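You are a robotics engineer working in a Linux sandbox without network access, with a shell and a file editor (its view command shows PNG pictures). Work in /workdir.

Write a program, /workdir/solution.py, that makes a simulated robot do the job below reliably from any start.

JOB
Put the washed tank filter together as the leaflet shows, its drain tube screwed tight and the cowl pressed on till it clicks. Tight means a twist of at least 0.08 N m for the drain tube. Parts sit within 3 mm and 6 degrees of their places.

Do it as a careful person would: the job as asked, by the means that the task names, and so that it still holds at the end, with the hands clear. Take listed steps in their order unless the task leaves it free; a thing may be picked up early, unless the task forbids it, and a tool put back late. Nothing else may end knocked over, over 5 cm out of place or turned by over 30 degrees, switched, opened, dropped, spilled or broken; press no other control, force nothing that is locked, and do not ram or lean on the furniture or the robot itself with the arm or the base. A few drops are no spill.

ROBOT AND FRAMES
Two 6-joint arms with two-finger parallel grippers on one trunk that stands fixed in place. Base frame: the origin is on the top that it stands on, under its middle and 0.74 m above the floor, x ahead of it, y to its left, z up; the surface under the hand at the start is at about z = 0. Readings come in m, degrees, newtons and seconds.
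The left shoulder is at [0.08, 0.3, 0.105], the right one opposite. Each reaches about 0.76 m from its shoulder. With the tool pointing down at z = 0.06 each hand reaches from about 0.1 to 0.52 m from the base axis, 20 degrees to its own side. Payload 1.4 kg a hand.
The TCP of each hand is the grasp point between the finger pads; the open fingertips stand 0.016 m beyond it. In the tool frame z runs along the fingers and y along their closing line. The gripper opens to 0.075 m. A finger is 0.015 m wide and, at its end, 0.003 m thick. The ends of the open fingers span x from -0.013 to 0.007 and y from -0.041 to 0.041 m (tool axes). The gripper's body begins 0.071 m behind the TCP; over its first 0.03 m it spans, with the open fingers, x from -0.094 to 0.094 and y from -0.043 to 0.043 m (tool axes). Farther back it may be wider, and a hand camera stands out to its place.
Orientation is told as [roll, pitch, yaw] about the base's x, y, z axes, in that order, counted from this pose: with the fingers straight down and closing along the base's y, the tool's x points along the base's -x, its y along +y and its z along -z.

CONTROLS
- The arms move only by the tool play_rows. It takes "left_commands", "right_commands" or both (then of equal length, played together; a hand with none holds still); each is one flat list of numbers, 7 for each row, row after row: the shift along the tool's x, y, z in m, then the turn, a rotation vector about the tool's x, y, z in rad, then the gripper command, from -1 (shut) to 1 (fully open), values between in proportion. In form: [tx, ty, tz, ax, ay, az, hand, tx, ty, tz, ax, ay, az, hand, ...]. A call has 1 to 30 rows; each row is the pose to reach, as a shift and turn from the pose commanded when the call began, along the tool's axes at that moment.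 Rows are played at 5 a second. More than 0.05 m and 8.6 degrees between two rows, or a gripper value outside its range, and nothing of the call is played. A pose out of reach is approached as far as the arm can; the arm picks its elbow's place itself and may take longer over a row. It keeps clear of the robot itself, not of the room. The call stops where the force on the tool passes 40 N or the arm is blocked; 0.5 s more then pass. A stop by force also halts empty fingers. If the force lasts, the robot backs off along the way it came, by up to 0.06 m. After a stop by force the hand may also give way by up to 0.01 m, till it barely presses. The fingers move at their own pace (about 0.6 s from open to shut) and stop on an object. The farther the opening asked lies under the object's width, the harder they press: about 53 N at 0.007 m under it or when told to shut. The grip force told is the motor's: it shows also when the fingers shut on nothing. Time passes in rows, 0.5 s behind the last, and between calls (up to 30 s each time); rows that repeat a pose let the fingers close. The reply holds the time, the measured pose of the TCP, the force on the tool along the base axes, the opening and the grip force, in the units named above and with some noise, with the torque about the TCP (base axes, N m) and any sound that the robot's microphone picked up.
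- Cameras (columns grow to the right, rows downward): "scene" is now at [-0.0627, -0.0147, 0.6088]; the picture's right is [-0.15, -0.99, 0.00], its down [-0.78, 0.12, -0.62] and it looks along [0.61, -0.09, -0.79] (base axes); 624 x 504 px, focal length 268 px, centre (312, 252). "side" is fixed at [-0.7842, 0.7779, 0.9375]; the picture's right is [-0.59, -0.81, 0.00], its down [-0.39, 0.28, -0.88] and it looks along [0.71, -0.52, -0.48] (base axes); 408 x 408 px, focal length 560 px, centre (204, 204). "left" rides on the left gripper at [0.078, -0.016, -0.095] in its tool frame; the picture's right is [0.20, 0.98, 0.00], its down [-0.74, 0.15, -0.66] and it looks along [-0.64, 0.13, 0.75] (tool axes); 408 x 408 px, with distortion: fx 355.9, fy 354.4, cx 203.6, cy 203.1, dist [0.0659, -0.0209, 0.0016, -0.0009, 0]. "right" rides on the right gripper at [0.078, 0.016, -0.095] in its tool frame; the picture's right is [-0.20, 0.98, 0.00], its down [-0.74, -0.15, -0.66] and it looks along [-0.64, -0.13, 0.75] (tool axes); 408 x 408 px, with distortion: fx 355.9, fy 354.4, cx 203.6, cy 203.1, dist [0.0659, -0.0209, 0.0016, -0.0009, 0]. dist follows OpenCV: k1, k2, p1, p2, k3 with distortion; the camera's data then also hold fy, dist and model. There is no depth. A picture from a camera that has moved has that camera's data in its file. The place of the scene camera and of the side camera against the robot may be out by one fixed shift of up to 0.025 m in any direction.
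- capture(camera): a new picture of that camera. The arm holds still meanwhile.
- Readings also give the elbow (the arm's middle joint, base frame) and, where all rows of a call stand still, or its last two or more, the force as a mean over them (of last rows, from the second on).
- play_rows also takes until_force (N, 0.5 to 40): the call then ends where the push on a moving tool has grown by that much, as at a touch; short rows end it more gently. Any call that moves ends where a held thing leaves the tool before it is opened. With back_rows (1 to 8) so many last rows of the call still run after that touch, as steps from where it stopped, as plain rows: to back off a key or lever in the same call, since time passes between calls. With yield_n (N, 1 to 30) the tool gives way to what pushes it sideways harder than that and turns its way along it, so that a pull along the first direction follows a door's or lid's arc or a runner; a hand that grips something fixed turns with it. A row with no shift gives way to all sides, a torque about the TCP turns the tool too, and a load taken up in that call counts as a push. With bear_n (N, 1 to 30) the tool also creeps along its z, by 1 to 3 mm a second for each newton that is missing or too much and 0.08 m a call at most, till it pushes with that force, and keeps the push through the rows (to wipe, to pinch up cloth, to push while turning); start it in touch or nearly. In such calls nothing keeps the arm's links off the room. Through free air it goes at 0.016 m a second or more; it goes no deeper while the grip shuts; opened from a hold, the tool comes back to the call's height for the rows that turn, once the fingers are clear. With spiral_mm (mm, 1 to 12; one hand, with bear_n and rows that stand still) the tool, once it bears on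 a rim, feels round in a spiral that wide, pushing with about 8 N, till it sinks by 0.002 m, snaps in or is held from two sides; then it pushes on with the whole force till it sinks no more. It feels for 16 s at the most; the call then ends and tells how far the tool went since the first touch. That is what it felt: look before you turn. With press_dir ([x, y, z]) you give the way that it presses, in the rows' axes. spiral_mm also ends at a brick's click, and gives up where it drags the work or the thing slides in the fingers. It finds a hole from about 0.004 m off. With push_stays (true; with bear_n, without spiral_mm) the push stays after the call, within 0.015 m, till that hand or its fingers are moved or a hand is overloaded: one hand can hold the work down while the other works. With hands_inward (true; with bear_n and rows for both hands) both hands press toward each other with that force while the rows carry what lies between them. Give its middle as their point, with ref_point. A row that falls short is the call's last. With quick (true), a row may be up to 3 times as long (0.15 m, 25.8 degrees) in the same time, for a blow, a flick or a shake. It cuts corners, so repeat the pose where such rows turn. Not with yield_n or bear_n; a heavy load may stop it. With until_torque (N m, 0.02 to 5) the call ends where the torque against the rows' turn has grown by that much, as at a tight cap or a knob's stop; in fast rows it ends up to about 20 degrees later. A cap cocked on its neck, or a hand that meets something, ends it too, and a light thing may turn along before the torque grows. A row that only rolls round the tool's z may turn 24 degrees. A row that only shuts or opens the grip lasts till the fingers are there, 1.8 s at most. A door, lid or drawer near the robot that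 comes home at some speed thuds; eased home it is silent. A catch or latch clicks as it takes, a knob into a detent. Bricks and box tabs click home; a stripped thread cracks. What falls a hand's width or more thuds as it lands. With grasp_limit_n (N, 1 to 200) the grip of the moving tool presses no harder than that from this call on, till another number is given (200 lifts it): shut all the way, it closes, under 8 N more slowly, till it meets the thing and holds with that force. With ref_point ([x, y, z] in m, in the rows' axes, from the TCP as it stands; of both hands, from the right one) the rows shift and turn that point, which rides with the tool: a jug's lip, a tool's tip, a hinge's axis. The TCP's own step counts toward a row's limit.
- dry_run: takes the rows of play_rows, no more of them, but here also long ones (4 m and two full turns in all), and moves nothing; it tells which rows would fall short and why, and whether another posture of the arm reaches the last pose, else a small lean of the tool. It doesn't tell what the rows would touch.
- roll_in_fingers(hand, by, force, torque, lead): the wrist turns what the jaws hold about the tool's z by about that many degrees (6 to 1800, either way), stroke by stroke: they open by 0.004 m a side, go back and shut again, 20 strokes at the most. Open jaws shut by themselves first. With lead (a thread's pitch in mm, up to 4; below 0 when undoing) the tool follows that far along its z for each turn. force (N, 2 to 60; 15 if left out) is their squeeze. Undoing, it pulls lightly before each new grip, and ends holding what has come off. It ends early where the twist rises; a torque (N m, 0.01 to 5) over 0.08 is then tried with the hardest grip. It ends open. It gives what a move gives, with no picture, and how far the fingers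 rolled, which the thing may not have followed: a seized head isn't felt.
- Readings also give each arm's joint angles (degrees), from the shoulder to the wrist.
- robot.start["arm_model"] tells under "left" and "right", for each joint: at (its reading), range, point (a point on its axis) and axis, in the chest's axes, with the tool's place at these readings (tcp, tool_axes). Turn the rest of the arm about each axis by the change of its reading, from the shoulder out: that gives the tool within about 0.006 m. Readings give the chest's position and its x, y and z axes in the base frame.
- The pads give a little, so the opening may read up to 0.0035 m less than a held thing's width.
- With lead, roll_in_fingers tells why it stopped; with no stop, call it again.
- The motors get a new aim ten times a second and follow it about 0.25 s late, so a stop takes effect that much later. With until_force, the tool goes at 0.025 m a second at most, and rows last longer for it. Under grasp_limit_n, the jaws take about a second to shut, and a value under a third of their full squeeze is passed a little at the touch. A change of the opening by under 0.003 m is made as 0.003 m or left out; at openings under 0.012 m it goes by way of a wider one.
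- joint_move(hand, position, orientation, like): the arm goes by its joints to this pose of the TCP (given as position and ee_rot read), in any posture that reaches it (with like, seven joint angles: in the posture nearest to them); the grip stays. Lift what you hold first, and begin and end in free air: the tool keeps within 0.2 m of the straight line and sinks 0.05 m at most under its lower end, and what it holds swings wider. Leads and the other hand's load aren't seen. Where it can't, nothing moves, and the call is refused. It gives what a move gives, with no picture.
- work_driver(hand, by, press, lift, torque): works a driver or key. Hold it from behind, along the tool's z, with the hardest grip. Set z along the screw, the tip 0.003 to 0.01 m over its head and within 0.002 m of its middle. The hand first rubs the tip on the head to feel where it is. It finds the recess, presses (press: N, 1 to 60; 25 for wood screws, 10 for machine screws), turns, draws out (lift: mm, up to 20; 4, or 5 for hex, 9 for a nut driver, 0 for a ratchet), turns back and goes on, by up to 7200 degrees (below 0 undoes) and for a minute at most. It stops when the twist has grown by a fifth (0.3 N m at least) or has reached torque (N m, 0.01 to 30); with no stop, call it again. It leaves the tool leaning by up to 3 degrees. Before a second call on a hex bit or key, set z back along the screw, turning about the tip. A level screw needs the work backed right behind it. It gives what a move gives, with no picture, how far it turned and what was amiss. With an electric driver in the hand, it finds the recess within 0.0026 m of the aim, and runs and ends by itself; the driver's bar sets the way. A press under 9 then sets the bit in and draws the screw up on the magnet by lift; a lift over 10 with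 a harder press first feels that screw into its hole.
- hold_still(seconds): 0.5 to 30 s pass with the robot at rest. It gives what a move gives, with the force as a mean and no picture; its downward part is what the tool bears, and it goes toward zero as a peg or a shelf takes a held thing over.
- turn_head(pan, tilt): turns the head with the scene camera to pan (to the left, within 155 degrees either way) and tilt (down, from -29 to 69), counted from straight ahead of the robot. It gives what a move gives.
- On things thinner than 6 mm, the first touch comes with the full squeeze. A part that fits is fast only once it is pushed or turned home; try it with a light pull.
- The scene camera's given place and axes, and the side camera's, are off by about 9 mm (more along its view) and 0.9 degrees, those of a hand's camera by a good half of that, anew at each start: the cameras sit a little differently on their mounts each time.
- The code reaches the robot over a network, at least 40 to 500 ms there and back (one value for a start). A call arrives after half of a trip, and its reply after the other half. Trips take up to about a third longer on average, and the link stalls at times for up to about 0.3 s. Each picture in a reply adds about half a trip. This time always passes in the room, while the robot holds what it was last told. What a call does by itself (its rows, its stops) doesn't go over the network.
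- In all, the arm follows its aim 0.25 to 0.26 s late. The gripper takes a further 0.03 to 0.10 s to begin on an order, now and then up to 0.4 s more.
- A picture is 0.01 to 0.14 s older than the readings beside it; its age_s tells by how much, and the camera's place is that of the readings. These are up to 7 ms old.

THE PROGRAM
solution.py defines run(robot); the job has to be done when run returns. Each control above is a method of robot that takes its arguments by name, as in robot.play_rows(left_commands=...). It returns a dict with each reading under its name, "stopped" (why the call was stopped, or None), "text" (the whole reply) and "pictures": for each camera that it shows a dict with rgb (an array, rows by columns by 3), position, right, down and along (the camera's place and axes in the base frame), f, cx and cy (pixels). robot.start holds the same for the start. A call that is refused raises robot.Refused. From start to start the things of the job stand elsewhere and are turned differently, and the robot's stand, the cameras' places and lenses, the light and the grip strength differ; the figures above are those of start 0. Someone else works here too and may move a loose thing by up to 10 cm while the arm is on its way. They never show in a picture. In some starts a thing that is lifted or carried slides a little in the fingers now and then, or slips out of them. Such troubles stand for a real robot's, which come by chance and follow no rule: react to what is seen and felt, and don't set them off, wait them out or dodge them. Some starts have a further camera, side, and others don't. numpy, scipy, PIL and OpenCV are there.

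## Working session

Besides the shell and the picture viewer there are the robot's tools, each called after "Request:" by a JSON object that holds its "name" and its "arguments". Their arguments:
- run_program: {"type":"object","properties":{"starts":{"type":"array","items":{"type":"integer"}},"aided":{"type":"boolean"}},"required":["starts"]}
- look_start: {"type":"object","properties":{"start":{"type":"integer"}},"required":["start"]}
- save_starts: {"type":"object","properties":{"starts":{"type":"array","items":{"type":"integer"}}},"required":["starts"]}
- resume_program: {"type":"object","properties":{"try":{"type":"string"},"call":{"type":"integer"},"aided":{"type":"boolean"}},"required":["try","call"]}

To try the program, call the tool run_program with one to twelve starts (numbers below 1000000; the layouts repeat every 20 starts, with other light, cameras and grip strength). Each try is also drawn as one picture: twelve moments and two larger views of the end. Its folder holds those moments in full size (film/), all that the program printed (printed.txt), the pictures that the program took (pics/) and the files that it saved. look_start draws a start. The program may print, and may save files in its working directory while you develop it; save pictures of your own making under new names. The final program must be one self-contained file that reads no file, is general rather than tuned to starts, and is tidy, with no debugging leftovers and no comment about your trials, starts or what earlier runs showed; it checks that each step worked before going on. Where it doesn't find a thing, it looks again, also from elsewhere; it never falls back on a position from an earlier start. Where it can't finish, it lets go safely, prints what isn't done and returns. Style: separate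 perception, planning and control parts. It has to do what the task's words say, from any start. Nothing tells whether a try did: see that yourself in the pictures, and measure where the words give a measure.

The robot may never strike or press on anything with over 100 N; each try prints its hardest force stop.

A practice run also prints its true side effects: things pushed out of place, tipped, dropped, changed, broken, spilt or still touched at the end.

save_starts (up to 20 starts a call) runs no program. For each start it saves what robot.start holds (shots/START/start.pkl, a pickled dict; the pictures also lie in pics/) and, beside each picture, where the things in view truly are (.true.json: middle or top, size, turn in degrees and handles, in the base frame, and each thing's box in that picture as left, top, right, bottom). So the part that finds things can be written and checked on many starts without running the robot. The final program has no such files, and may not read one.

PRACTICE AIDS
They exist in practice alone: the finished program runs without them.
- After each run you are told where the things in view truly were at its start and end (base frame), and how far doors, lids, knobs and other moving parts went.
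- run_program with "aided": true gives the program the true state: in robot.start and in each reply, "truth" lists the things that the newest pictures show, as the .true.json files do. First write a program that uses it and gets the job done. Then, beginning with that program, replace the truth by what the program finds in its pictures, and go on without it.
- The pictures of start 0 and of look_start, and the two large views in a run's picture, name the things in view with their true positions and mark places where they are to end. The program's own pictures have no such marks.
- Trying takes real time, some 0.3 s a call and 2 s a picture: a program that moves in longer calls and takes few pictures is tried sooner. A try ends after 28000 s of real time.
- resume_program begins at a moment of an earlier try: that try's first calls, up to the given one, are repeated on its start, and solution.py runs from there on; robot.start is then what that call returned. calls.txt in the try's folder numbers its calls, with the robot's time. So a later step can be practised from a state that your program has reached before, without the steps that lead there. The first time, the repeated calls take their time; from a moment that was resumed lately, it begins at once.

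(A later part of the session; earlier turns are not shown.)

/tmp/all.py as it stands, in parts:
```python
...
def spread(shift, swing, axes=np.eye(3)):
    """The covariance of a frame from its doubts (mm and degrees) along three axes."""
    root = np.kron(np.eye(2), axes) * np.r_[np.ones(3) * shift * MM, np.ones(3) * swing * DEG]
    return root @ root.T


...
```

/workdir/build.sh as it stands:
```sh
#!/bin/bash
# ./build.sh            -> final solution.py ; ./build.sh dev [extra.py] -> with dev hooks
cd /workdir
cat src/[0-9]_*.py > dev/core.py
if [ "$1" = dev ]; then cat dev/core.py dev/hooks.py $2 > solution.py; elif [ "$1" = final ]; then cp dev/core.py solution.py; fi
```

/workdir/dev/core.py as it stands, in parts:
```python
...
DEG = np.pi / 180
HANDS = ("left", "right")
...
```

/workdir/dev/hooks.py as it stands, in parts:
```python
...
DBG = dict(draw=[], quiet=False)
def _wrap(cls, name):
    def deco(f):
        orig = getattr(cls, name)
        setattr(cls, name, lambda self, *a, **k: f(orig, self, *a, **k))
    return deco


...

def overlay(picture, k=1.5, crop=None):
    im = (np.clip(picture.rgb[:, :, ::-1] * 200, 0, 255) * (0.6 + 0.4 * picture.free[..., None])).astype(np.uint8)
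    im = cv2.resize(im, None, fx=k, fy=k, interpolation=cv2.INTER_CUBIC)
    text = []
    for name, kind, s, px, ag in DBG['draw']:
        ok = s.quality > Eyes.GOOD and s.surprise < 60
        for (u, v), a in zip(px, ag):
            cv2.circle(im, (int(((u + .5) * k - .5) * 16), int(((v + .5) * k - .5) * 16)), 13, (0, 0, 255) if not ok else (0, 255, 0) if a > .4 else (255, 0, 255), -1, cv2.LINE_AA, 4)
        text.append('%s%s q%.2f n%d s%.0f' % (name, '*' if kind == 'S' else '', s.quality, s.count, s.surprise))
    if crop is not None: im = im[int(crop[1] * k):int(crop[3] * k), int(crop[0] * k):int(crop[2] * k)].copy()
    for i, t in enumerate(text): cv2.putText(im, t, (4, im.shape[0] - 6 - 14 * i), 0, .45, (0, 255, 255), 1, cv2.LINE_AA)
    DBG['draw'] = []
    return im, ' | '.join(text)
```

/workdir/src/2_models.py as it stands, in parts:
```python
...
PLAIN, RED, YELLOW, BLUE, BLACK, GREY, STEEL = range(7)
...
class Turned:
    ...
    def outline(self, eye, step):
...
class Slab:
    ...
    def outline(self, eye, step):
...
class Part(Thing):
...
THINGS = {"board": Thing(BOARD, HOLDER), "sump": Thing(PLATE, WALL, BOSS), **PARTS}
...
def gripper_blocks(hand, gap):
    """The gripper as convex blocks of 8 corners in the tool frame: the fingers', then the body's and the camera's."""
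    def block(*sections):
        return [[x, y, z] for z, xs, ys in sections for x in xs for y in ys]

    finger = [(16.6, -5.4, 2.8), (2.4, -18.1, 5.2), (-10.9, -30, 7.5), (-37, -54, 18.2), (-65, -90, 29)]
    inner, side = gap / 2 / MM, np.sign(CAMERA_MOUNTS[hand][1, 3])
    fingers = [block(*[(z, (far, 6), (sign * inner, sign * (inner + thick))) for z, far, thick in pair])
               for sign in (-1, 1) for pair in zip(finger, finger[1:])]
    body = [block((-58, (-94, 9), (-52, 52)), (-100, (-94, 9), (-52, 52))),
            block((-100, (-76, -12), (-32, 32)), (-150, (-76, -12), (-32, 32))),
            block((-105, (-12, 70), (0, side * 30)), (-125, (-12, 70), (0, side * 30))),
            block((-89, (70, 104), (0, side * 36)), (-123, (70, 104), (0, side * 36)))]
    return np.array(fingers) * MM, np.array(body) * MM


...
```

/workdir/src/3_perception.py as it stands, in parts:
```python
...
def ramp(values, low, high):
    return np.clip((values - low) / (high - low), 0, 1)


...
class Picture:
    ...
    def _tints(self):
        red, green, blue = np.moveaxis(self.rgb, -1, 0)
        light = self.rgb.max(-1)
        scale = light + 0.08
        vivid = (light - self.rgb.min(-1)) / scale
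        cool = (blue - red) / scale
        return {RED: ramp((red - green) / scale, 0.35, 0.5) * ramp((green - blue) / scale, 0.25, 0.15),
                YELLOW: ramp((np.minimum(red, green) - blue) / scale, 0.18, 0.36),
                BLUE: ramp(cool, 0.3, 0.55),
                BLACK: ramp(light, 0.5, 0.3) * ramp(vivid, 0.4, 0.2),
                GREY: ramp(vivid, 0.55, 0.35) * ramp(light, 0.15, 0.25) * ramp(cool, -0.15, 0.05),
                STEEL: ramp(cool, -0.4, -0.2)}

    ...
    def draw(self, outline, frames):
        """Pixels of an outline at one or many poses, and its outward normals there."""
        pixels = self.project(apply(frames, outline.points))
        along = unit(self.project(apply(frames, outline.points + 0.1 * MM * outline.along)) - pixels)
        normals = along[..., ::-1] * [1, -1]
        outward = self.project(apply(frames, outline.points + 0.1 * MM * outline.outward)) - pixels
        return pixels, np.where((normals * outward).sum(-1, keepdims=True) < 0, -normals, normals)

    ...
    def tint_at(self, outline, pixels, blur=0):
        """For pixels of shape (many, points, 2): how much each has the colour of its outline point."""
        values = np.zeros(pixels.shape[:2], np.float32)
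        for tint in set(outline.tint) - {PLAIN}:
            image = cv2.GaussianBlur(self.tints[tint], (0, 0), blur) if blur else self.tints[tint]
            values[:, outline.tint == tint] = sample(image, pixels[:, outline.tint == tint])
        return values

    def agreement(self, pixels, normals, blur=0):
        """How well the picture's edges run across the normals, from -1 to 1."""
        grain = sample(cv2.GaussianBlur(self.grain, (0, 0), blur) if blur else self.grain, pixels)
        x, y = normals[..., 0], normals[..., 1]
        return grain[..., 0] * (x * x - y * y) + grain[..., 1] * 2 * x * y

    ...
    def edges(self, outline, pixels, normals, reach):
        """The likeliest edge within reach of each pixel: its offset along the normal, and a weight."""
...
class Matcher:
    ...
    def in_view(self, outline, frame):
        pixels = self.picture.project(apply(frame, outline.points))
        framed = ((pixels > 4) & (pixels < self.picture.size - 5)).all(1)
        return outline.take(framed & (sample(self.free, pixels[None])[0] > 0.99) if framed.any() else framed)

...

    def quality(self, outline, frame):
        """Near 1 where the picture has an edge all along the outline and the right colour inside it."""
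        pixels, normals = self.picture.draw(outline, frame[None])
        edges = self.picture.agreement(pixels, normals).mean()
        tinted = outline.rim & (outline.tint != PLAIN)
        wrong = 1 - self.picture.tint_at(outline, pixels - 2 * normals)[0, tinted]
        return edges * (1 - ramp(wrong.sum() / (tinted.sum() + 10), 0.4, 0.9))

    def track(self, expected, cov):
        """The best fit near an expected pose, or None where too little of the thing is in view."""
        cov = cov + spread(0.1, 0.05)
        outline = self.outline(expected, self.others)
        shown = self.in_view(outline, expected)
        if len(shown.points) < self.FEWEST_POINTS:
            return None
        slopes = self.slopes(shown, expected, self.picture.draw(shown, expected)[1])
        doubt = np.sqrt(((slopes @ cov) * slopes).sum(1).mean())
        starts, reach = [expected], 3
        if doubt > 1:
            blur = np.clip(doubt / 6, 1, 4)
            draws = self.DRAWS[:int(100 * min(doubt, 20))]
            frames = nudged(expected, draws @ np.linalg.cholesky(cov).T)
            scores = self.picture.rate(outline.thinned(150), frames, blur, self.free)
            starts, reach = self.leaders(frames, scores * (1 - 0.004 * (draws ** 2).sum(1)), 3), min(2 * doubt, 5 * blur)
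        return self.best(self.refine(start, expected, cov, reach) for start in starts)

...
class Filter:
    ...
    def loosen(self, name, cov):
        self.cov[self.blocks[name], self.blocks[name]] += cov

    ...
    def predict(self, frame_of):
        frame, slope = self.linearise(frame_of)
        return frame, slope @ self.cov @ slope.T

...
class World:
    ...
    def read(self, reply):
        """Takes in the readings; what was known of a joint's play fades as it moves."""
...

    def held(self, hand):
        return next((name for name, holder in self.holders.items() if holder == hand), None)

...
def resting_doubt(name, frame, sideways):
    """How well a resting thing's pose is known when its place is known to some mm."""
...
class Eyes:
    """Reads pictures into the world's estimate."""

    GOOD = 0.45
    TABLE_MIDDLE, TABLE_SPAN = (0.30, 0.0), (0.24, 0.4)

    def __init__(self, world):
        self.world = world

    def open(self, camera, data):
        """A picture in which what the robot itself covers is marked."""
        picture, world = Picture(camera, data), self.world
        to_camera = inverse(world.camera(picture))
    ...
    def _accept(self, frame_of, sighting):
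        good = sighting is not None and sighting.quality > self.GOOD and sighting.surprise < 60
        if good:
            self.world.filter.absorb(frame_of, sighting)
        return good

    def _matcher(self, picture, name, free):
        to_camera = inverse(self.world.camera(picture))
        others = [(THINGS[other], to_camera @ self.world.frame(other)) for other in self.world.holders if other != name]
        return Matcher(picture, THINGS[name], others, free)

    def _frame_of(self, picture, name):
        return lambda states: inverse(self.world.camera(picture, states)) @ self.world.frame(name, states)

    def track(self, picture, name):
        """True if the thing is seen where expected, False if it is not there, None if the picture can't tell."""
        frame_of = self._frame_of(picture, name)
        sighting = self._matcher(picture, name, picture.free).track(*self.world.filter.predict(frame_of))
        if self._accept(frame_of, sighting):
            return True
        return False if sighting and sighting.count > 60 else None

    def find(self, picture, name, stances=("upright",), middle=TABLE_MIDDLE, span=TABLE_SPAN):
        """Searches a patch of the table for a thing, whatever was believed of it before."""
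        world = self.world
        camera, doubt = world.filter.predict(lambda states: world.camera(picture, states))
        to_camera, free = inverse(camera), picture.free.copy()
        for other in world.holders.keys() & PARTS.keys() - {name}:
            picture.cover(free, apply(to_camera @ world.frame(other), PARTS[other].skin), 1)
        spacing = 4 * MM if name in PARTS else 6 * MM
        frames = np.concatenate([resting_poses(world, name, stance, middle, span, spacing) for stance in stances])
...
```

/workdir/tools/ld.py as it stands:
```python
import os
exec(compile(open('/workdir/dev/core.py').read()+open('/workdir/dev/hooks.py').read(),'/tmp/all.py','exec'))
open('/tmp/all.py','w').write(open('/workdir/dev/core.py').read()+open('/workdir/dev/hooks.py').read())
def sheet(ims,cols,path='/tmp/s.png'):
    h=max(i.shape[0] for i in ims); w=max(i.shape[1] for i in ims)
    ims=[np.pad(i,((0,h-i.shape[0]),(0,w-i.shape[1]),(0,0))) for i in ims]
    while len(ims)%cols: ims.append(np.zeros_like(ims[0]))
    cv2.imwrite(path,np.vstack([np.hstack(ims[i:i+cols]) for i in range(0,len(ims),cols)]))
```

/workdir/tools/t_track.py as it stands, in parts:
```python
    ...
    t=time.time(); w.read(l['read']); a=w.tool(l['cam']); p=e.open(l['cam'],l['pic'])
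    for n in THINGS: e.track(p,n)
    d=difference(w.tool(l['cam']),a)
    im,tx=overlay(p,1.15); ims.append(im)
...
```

View /tmp/s2.png

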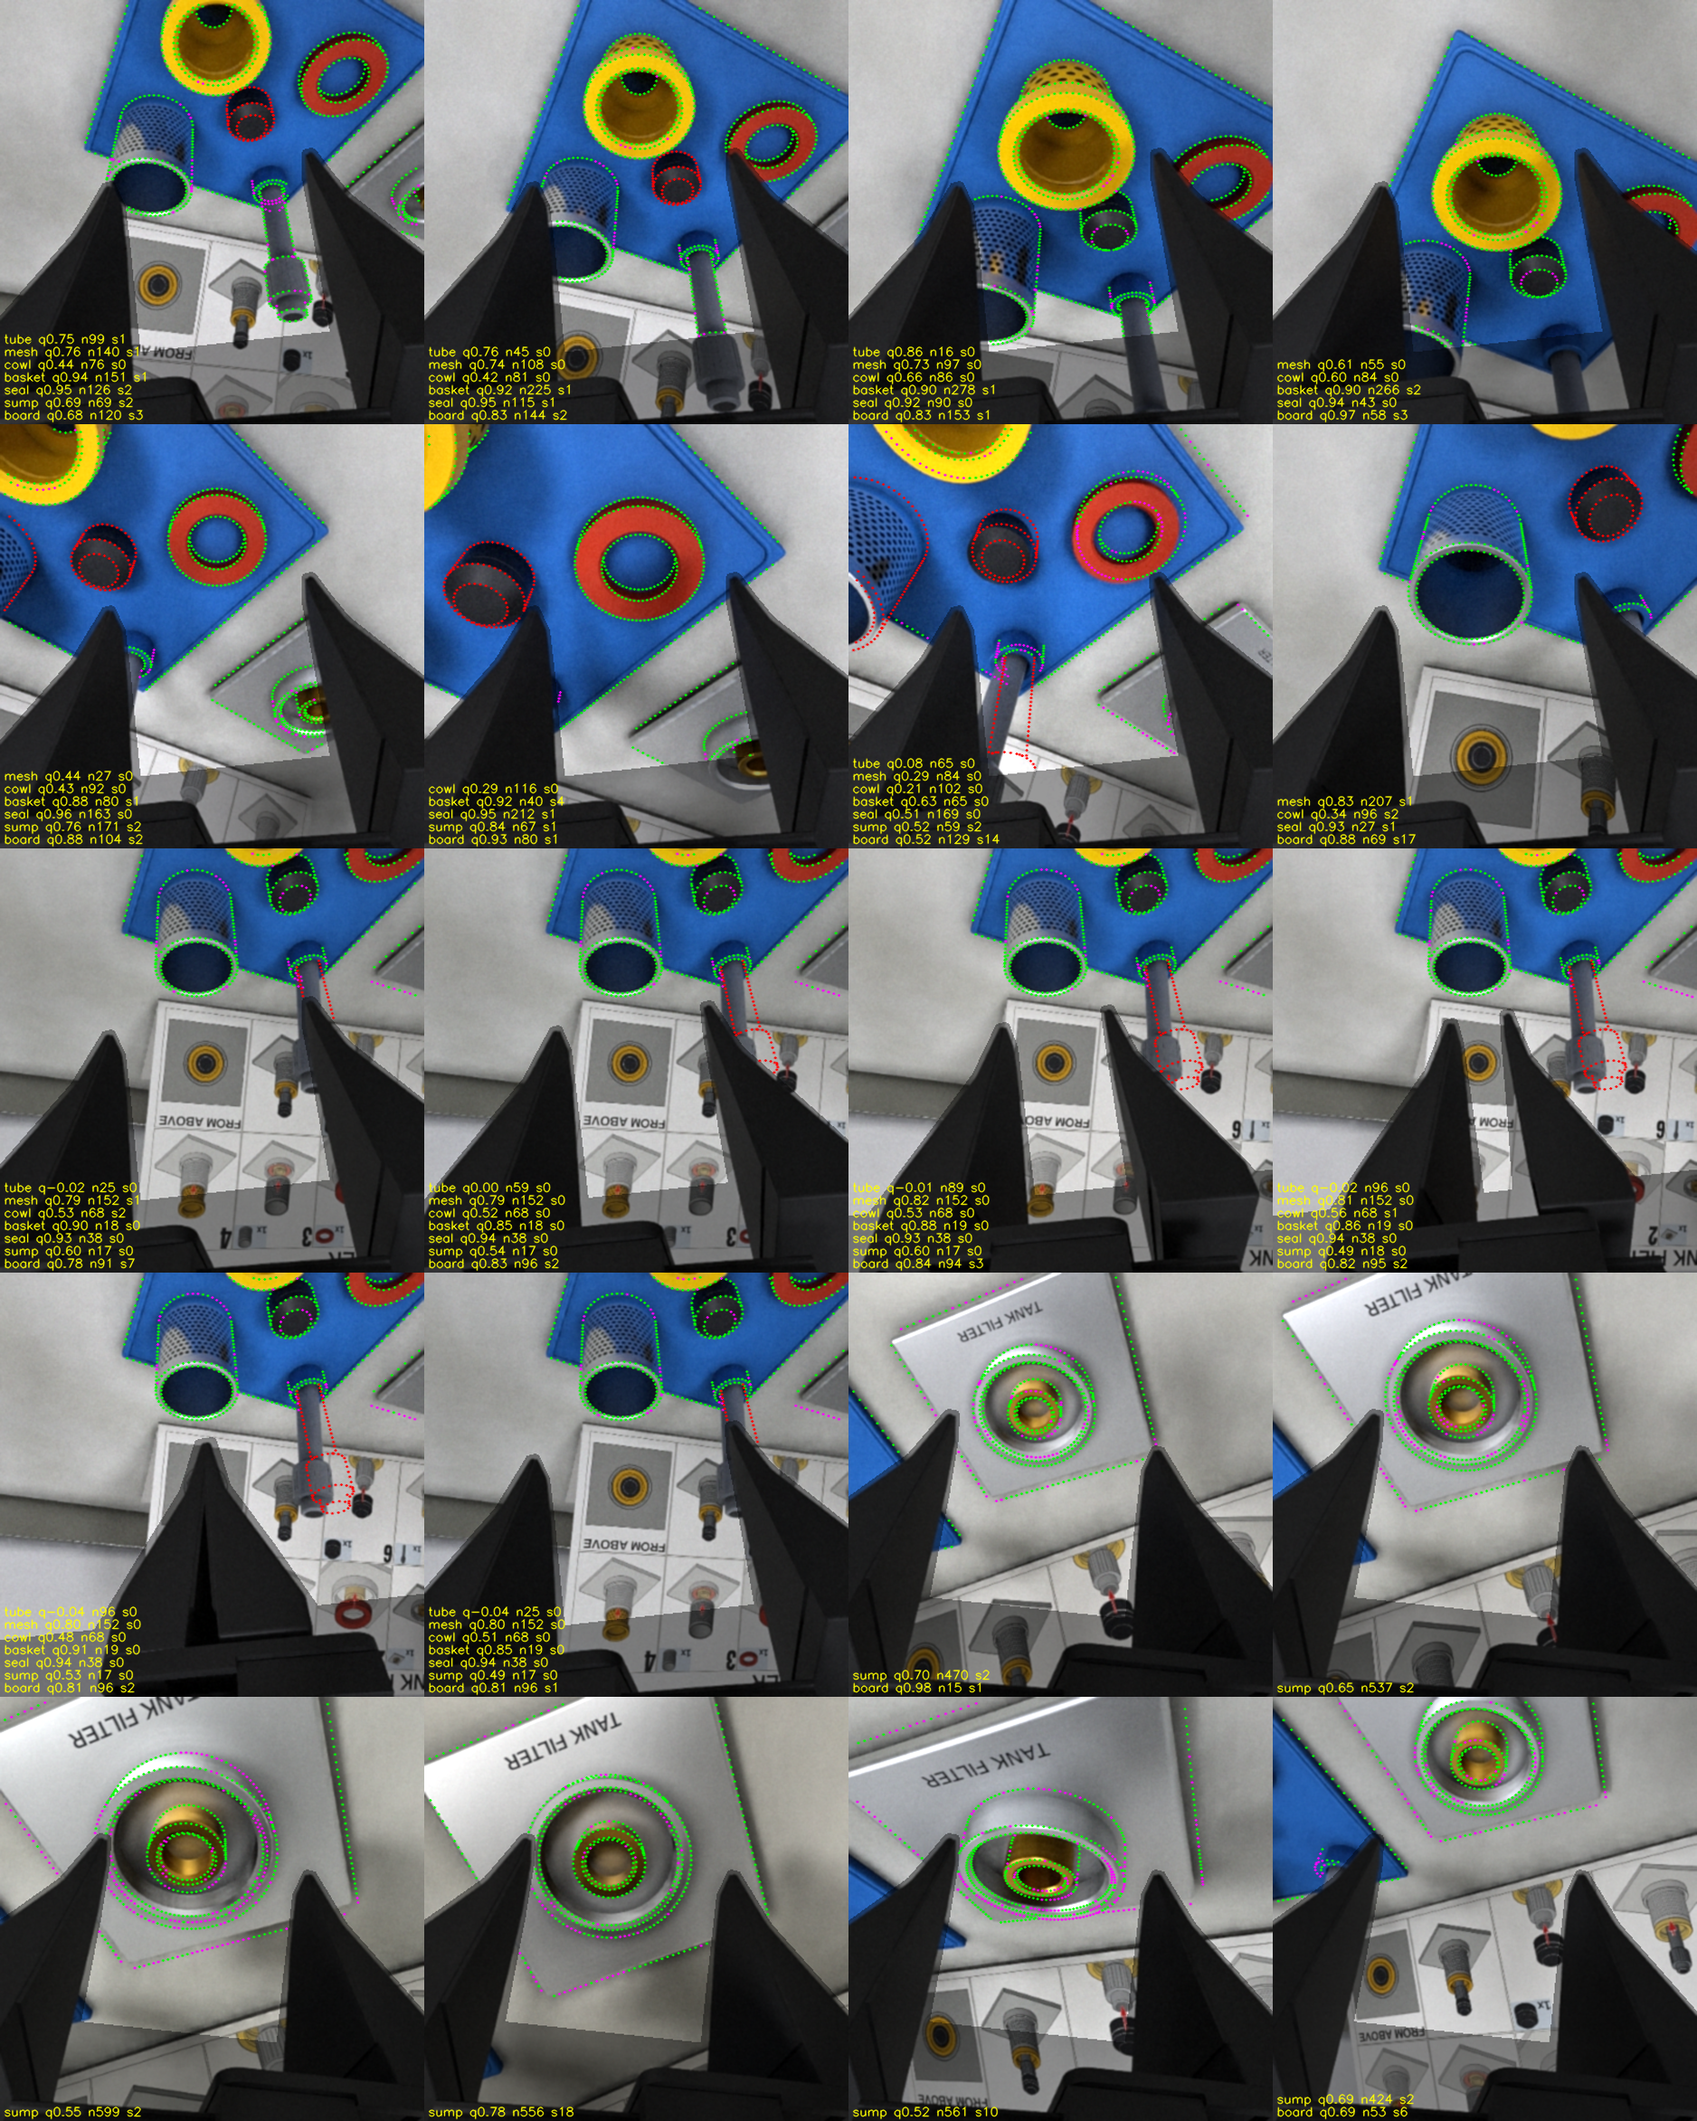

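```bash
cd /workdir; python - <<'E'
s=open('src/3_perception.py').read()
s=s.replace('''        vivid = (light - self.rgb.min(-1)) / scale
''','''        chroma = light - self.rgb.min(-1)
''').replace("ramp(vivid, 0.4, 0.2)","ramp(chroma, 0.22, 0.12)").replace("ramp(vivid, 0.55, 0.35)","ramp(chroma / scale, 0.55, 0.35)")
a=s.index('    def quality(self'); b=s.index('    def track(self, expected')
s=s[:a]+'''    def quality(self, outline, frame):
        """Near 1 where the picture has an edge right on all the outline and the right colour inside it."""
        pixels, normals = self.picture.draw(outline, frame[None])
        offsets, weights = self.picture.edges(outline, pixels[0], normals[0], 2)
        hits = np.maximum(self.picture.agreement(pixels, normals)[0], 0) * (weights > 0) / (1 + (offsets / 1.0) ** 4)
        tinted = outline.rim & (outline.tint != PLAIN)
        wrong = 1 - self.picture.tint_at(outline, pixels - 2 * normals)[0, tinted]
        return np.average(hits, weights=0.5 + outline.rim) * ramp(wrong.sum() / (tinted.sum() + 10), 0.9, 0.4)

'''+s[b:]
s=s.replace('''        starts, reach = [expected], 3
        if doubt > 1:
''','''        if len(shown.points) < min(10 * doubt, 50):
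            return None
        starts, reach = [expected], 3
        if doubt > 1:
''')
a=s.index('    def track(self, picture, name)'); b=s.index('    def find(self')
s=s[:a]+'''    def follow(self, picture):
        """Tracks all things. Tells of each whether it is there; those that the picture can't judge are left out."""
        def plainness(name):
            matcher, frame = self._matcher(picture, name, picture.free), self._frame_of(picture, name)(None)
            shown = matcher.in_view(matcher.outline(frame, matcher.others), frame)
            return len(shown.points) + 3 * np.isin(shown.tint, (RED, YELLOW, BLUE)).sum()

        verdicts = {}
        for name in sorted(self.world.holders, key=plainness, reverse=True):
            placed = any(seen and not self.world.holders[other] for other, seen in verdicts.items())
            verdicts[name] = self._track(picture, name, placed)
        return {name: seen for name, seen in verdicts.items() if seen is not None}

    def _track(self, picture, name, camera_placed):
        """Fits the thing where expected, and also as if it or the arm had been jolted."""
        world, frame_of = self.world, self._frame_of(picture, name)
        matcher = self._matcher(picture, name, picture.free)
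        sighting = matcher.track(*world.filter.predict(frame_of))
        if sighting is None or sighting.quality < self.SURE:
            calm = world.filter.cov.copy()
            world.jolt(name, picture.camera if picture.camera in HANDS and not camera_placed else None)
            wider = matcher.track(*world.filter.predict(frame_of))
            if wider and wider.count > 40 and wider.quality > max(self.GOOD, sighting.quality + 0.1 if sighting else 0):
                sighting = wider
            else:
                world.filter.cov = calm
        if self._accept(frame_of, sighting):
            return True
        return False if sighting and sighting.count > 60 else None

'''+s[b:]
s=s.replace("    GOOD = 0.45\n","    GOOD, SURE = 0.4, 0.8\n")
s=s.replace('''    def held(self, hand):''','''    def jolt(self, name, hand=None):
        """Allows for a thing having slid or tipped a little, and for an arm having given way."""
        if self.holders[name]:
            self.filter.loosen(name, spread([5, 1.5, 5], [3, 10, 3]))
            return
        if name != "sump":
            self.filter.loosen(name, resting_doubt(name, self.frame(name), 5))
        if hand:
            self.filter.loosen((hand, "play"), np.eye(6) * (0.6 * DEG) ** 2)

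    def held(self, hand):''')
open('src/3_perception.py','w').write(s)
s=open('src/2_models.py').read()
s=s.replace("block((-58, (-94, 9), (-52, 52)), (-100, (-94, 9), (-52, 52)))","block((-64, (-94, 7), (-52, 52)), (-100, (-94, 7), (-52, 52)))")
open('src/2_models.py','w').write(s)
s=open('tools/t_track.py').read()
s=s.replace("    for n in THINGS: e.track(p,n)\n","    v=e.follow(p)\n")
open('tools/t_track.py','w').write(s)
s=open('dev/hooks.py').read()
s=s.replace('''def overlay(''','''@_wrap(Eyes, '_track')
def _(orig, self, picture, name, placed):
    n = len(DBG['draw']); DBG['last'] = None
    out = orig(self, picture, name, placed)
    new = DBG['draw'][n:]
    keep = [d for d in new if d[2] is DBG['last']]
    if keep and keep[0] is not new[0]: keep = [(keep[0][0] + '!(%.2f)' % new[0][2].quality,) + keep[0][1:]]
    DBG['draw'][n:] = keep
    return out


@_wrap(Eyes, '_accept')
def _(orig, self, f, s):
    DBG['last'] = s
    return orig(self, f, s)


def overlay(''')
open('dev/hooks.py','w').write(s)
E
./build.sh; python tools/t_track.py runs/005_start5/log.pkl 1;  cp /tmp/s.png /tmp/s2.png; python tools/t_track.py runs/006_start5/log.pkl 10
```

```text
board [-26.16   3.59  -0.  ] sump [-25.45   4.19   0.  ] seal [-26.22   3.32   0.  ] basket [-26.18   3.1    0.01] cowl [-25.83   3.34  -0.  ] mesh [-27.07   3.03  -0.01] tube [-26.26   3.56  -0.  ]
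1 r [-11.47   2.64   0.  ] seal q0.72 n126 s3 | board q0.85 n119 s2 | basket q0.93 n150 s1 | mesh q0.61 n140 s1 | cowl q0.81 n76 s0 | tube q0.80 n99 s1 | sump q0.59 n70 s2 0.5s
2 r [ 2.81 -1.68 -0.15] basket q0.87 n225 s3 | seal q0.67 n115 s0 | board q0.86 n142 s0 | mesh q0.62 n108 s0 | cowl q0.77 n81 s0 | tube q0.82 n60 s0 0.3s
3 r [ 0.84 -0.98  0.12] basket q0.83 n278 s1 | board q0.84 n151 s1 | seal q0.57 n90 s0 | mesh q0.59 n97 s0 | cowl q0.78 n86 s0 | tube q0.85 n28 s0 0.3s
4 r [ 3.63  1.33 -0.71] basket q0.87 n266 s4 | board q0.85 n131 s2 | seal q0.70 n42 s1 | cowl q0.73 n84 s0 | mesh q0.55 n77 s1 0.2s
5 r [ 0.2  -3.36 -0.47] seal q0.74 n161 s1 | board q0.89 n102 s1 | basket q0.89 n80 s1 | sump q0.52 n171 s1 | cowl q0.75 n92 s0 | mesh q0.33 n27 s0 0.3s
6 r [-0.17 -0.59 -0.32] seal q0.70 n212 s0 | board q0.93 n80 s1 | sump q0.60 n155 s1 | basket q0.83 n40 s4 | cowl q0.63 n116 s0 0.3s
7 r [-4.21  2.71  0.1 ] seal!(0.32) q0.73 n170 s1 | board q0.79 n126 s4 | basket q0.89 n70 s2 | cowl q0.71 n102 s1 | mesh q0.55 n78 s4 | tube!(0.16) q0.71 n53 s11 | sump q0.07 n89 s0 0.5s
8 r [-2.85  2.76 -0.67] board q0.85 n73 s20 | mesh q0.62 n207 s1 | cowl q0.80 n96 s4 | seal q0.85 n27 s1 0.2s
9 r [-0.51 -0.46  0.57] board q0.83 n95 s8 | mesh q0.62 n152 s1 | seal q0.77 n38 s0 | cowl q0.76 n68 s2 | tube q0.57 n55 s0 | basket q0.83 n18 s0 | sump q0.09 n17 s0 0.3s
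11 r [ 0.   -0.16  0.1 ] board q0.86 n95 s2 | seal q0.77 n38 s0 | mesh q0.63 n152 s0 | basket q0.89 n18 s0 | cowl q0.79 n68 s1 | tube q0.73 n39 s0 | sump q0.05 n18 s0 0.2s
12 r [-0.27  0.06 -0.04] board q0.87 n94 s3 | mesh q0.69 n152 s0 | seal q0.72 n38 s0 | basket q0.89 n18 s0 | tube q0.67 n68 s0 | cowl q0.78 n68 s0 | sump q0.12 n17 s0 0.3s
13 r [ 0.12 -0.34  0.04] board q0.86 n95 s1 | seal q0.72 n38 s0 | mesh q0.65 n152 s1 | tube!(0.58) q0.71 n94 s0 | basket q0.90 n19 s0 | cowl q0.76 n68 s1 | sump q0.06 n18 s0 0.3s
14 r [-0.06 -0.07 -0.01] board q0.85 n95 s2 | seal q0.72 n38 s0 | mesh q0.64 n152 s0 | tube q0.71 n94 s1 | basket q0.93 n19 s0 | cowl q0.77 n68 s0 | sump q0.04 n17 s0 0.3s
15 r [-0.04 -0.09  0.  ] board q0.83 n96 s1 | seal q0.75 n38 s0 | mesh q0.65 n152 s0 | basket q0.91 n18 s0 | cowl q0.77 n68 s0 | tube q0.67 n57 s0 | sump q0.06 n18 s0 0.3s
16 l [-9.2   7.89  1.83] sump q0.67 n456 s2 | board q0.42 n15 s0 0.3s
17 l [0.08 0.29 0.07] sump q0.68 n521 s0 0.2s
18 l [ 0.47  0.19 -0.17] sump q0.57 n587 s1 0.2s
19 l [ 0.01 -0.11  0.58] sump q0.65 n561 s2 0.2s
20 l [-2.66  2.28 -1.91] sump q0.64 n555 s4 0.2s
21 l [-1.13  0.25  0.2 ] sump q0.70 n405 s2 | board!(0.39) q0.85 n49 s2 0.2s
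22 l [-0.94  0.14 -1.22] board q0.75 n78 s1 | tube!(0.52) q0.70 n130 s5 | mesh!(0.55) q0.66 n78 s2 | cowl!(0.18) q0.75 n75 s2 0.4s
23 l [-1.32 -0.53 -0.73] board q0.75 n104 s4 | tube q0.78 n136 s0 | mesh q0.59 n75 s1 | cowl q0.78 n76 s1 | sump q0.67 n15 s2 0.5s
board [-4.3  -2.42 -0.12] sump [-11.14   1.78  -0.02] seal [-9.71  1.1  -0.  ] basket [-8.71  1.01  0.36] cowl [-4.31 -2.86  0.17] mesh [-5.53 -3.17 -0.24] tube [-4.14 -2.77  0.35]
left [ 0.57 -0.08  0.25  3.3   0.72  0.63] [1.26 3.25 3.13] [0.22] [ 2.5   1.   -5.56 -2.39 -2.09 -0.74]
right [ 1.68 -1.15  0.9   0.8   0.37 -3.13] [4.33 2.12 3.43] [0.1] [ 6.39  1.84 -6.74 -4.42  1.18 -7.01]
board [-26.16   3.59  -0.  ] sump [-25.45   4.19   0.  ] seal [-26.22   3.32   0.  ] basket [-26.18   3.1    0.01] cowl [-25.83   3.34  -0.  ] mesh [-27.07   3.03  -0.01] tube [-26.26   3.56  -0.  ]
10 r [-0.33  0.05 -0.53] seal q0.71 n146 s1 | sump q0.47 n279 s1 | board q0.84 n118 s1 | cowl q0.73 n86 s0 | basket q0.98 n15 s0 | tube q0.79 n50 s0 0.3s
20 r [ 0.98  0.86 -0.12] seal q0.78 n144 s1 | sump q0.55 n302 s1 | basket q0.90 n83 s0 | board q0.90 n93 s1 | cowl q0.79 n84 s0 | tube q0.84 n25 s0 | mesh q0.45 n15 s0 0.3s
30 r [-0.5   0.4  -0.18] basket q0.88 n219 s1 | seal q0.66 n126 s0 | board q0.89 n145 s1 | mesh q0.62 n129 s0 | tube q0.74 n101 s1 | sump q0.55 n81 s0 | cowl q0.79 n63 s0 0.4s
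40 r [0.14 0.16 0.18] basket q0.85 n224 s0 | seal q0.68 n115 s0 | board q0.91 n144 s1 | mesh q0.64 n110 s0 | tube q0.75 n95 s1 | sump q0.50 n81 s0 | cowl q0.75 n48 s0 0.3s
50 l [-0.3  -0.01  0.81] sump q0.66 n408 s1 | board q0.89 n22 s1 | seal q0.92 n16 s2 0.2s
60 l [ 0.03  0.36 -0.29] basket q0.85 n176 s0 | seal q0.75 n136 s0 | board q0.89 n108 s2 | mesh q0.57 n131 s1 | cowl q0.68 n72 s1 | tube q0.61 n29 s0 | sump q0.54 n18 s0 0.3s
70 l [-0.61 -0.06 -0.38] sump q0.65 n411 s1 | board q0.81 n86 s0 | seal q0.90 n15 s0 | tube q0.86 n28 s0 0.2s
80 l [-0.65 -0.32 -0.68] basket q0.85 n182 s0 | seal q0.73 n137 s0 | board q0.85 n100 s2 | mesh q0.46 n90 s1 | cowl q0.69 n79 s0 | tube q0.75 n27 s0 0.3s
90 l [ 0.03 -0.15  0.14] sump q0.70 n405 s0 | seal q0.69 n104 s1 | board q0.86 n70 s0 | cowl q0.74 n63 s0 | mesh q0.52 n41 s0 | tube q0.73 n30 s0 0.3s
board [-7.36  2.18  0.1 ] sump [-10.37   2.83  -0.03] seal [-8.08  1.45  0.35] basket [-6.18  1.36  0.49] cowl [-7.18  2.27  0.19] mesh [-6.67  3.27 -0.71] tube [-8.18  3.33 -0.78]
left [ 0.86  0.16 -0.16  3.48  0.42  0.3 ] [2.93 4.54 4.95] [0.15] [ 2.8   1.   -5.83 -2.5  -2.86  0.03]
right [ 1.1  -0.32  0.03  1.05  0.32 -3.2 ] [1.96 3.06 4.71] [0.16] [ 6.36  1.83 -7.03 -4.35  2.37 -7.83]
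```

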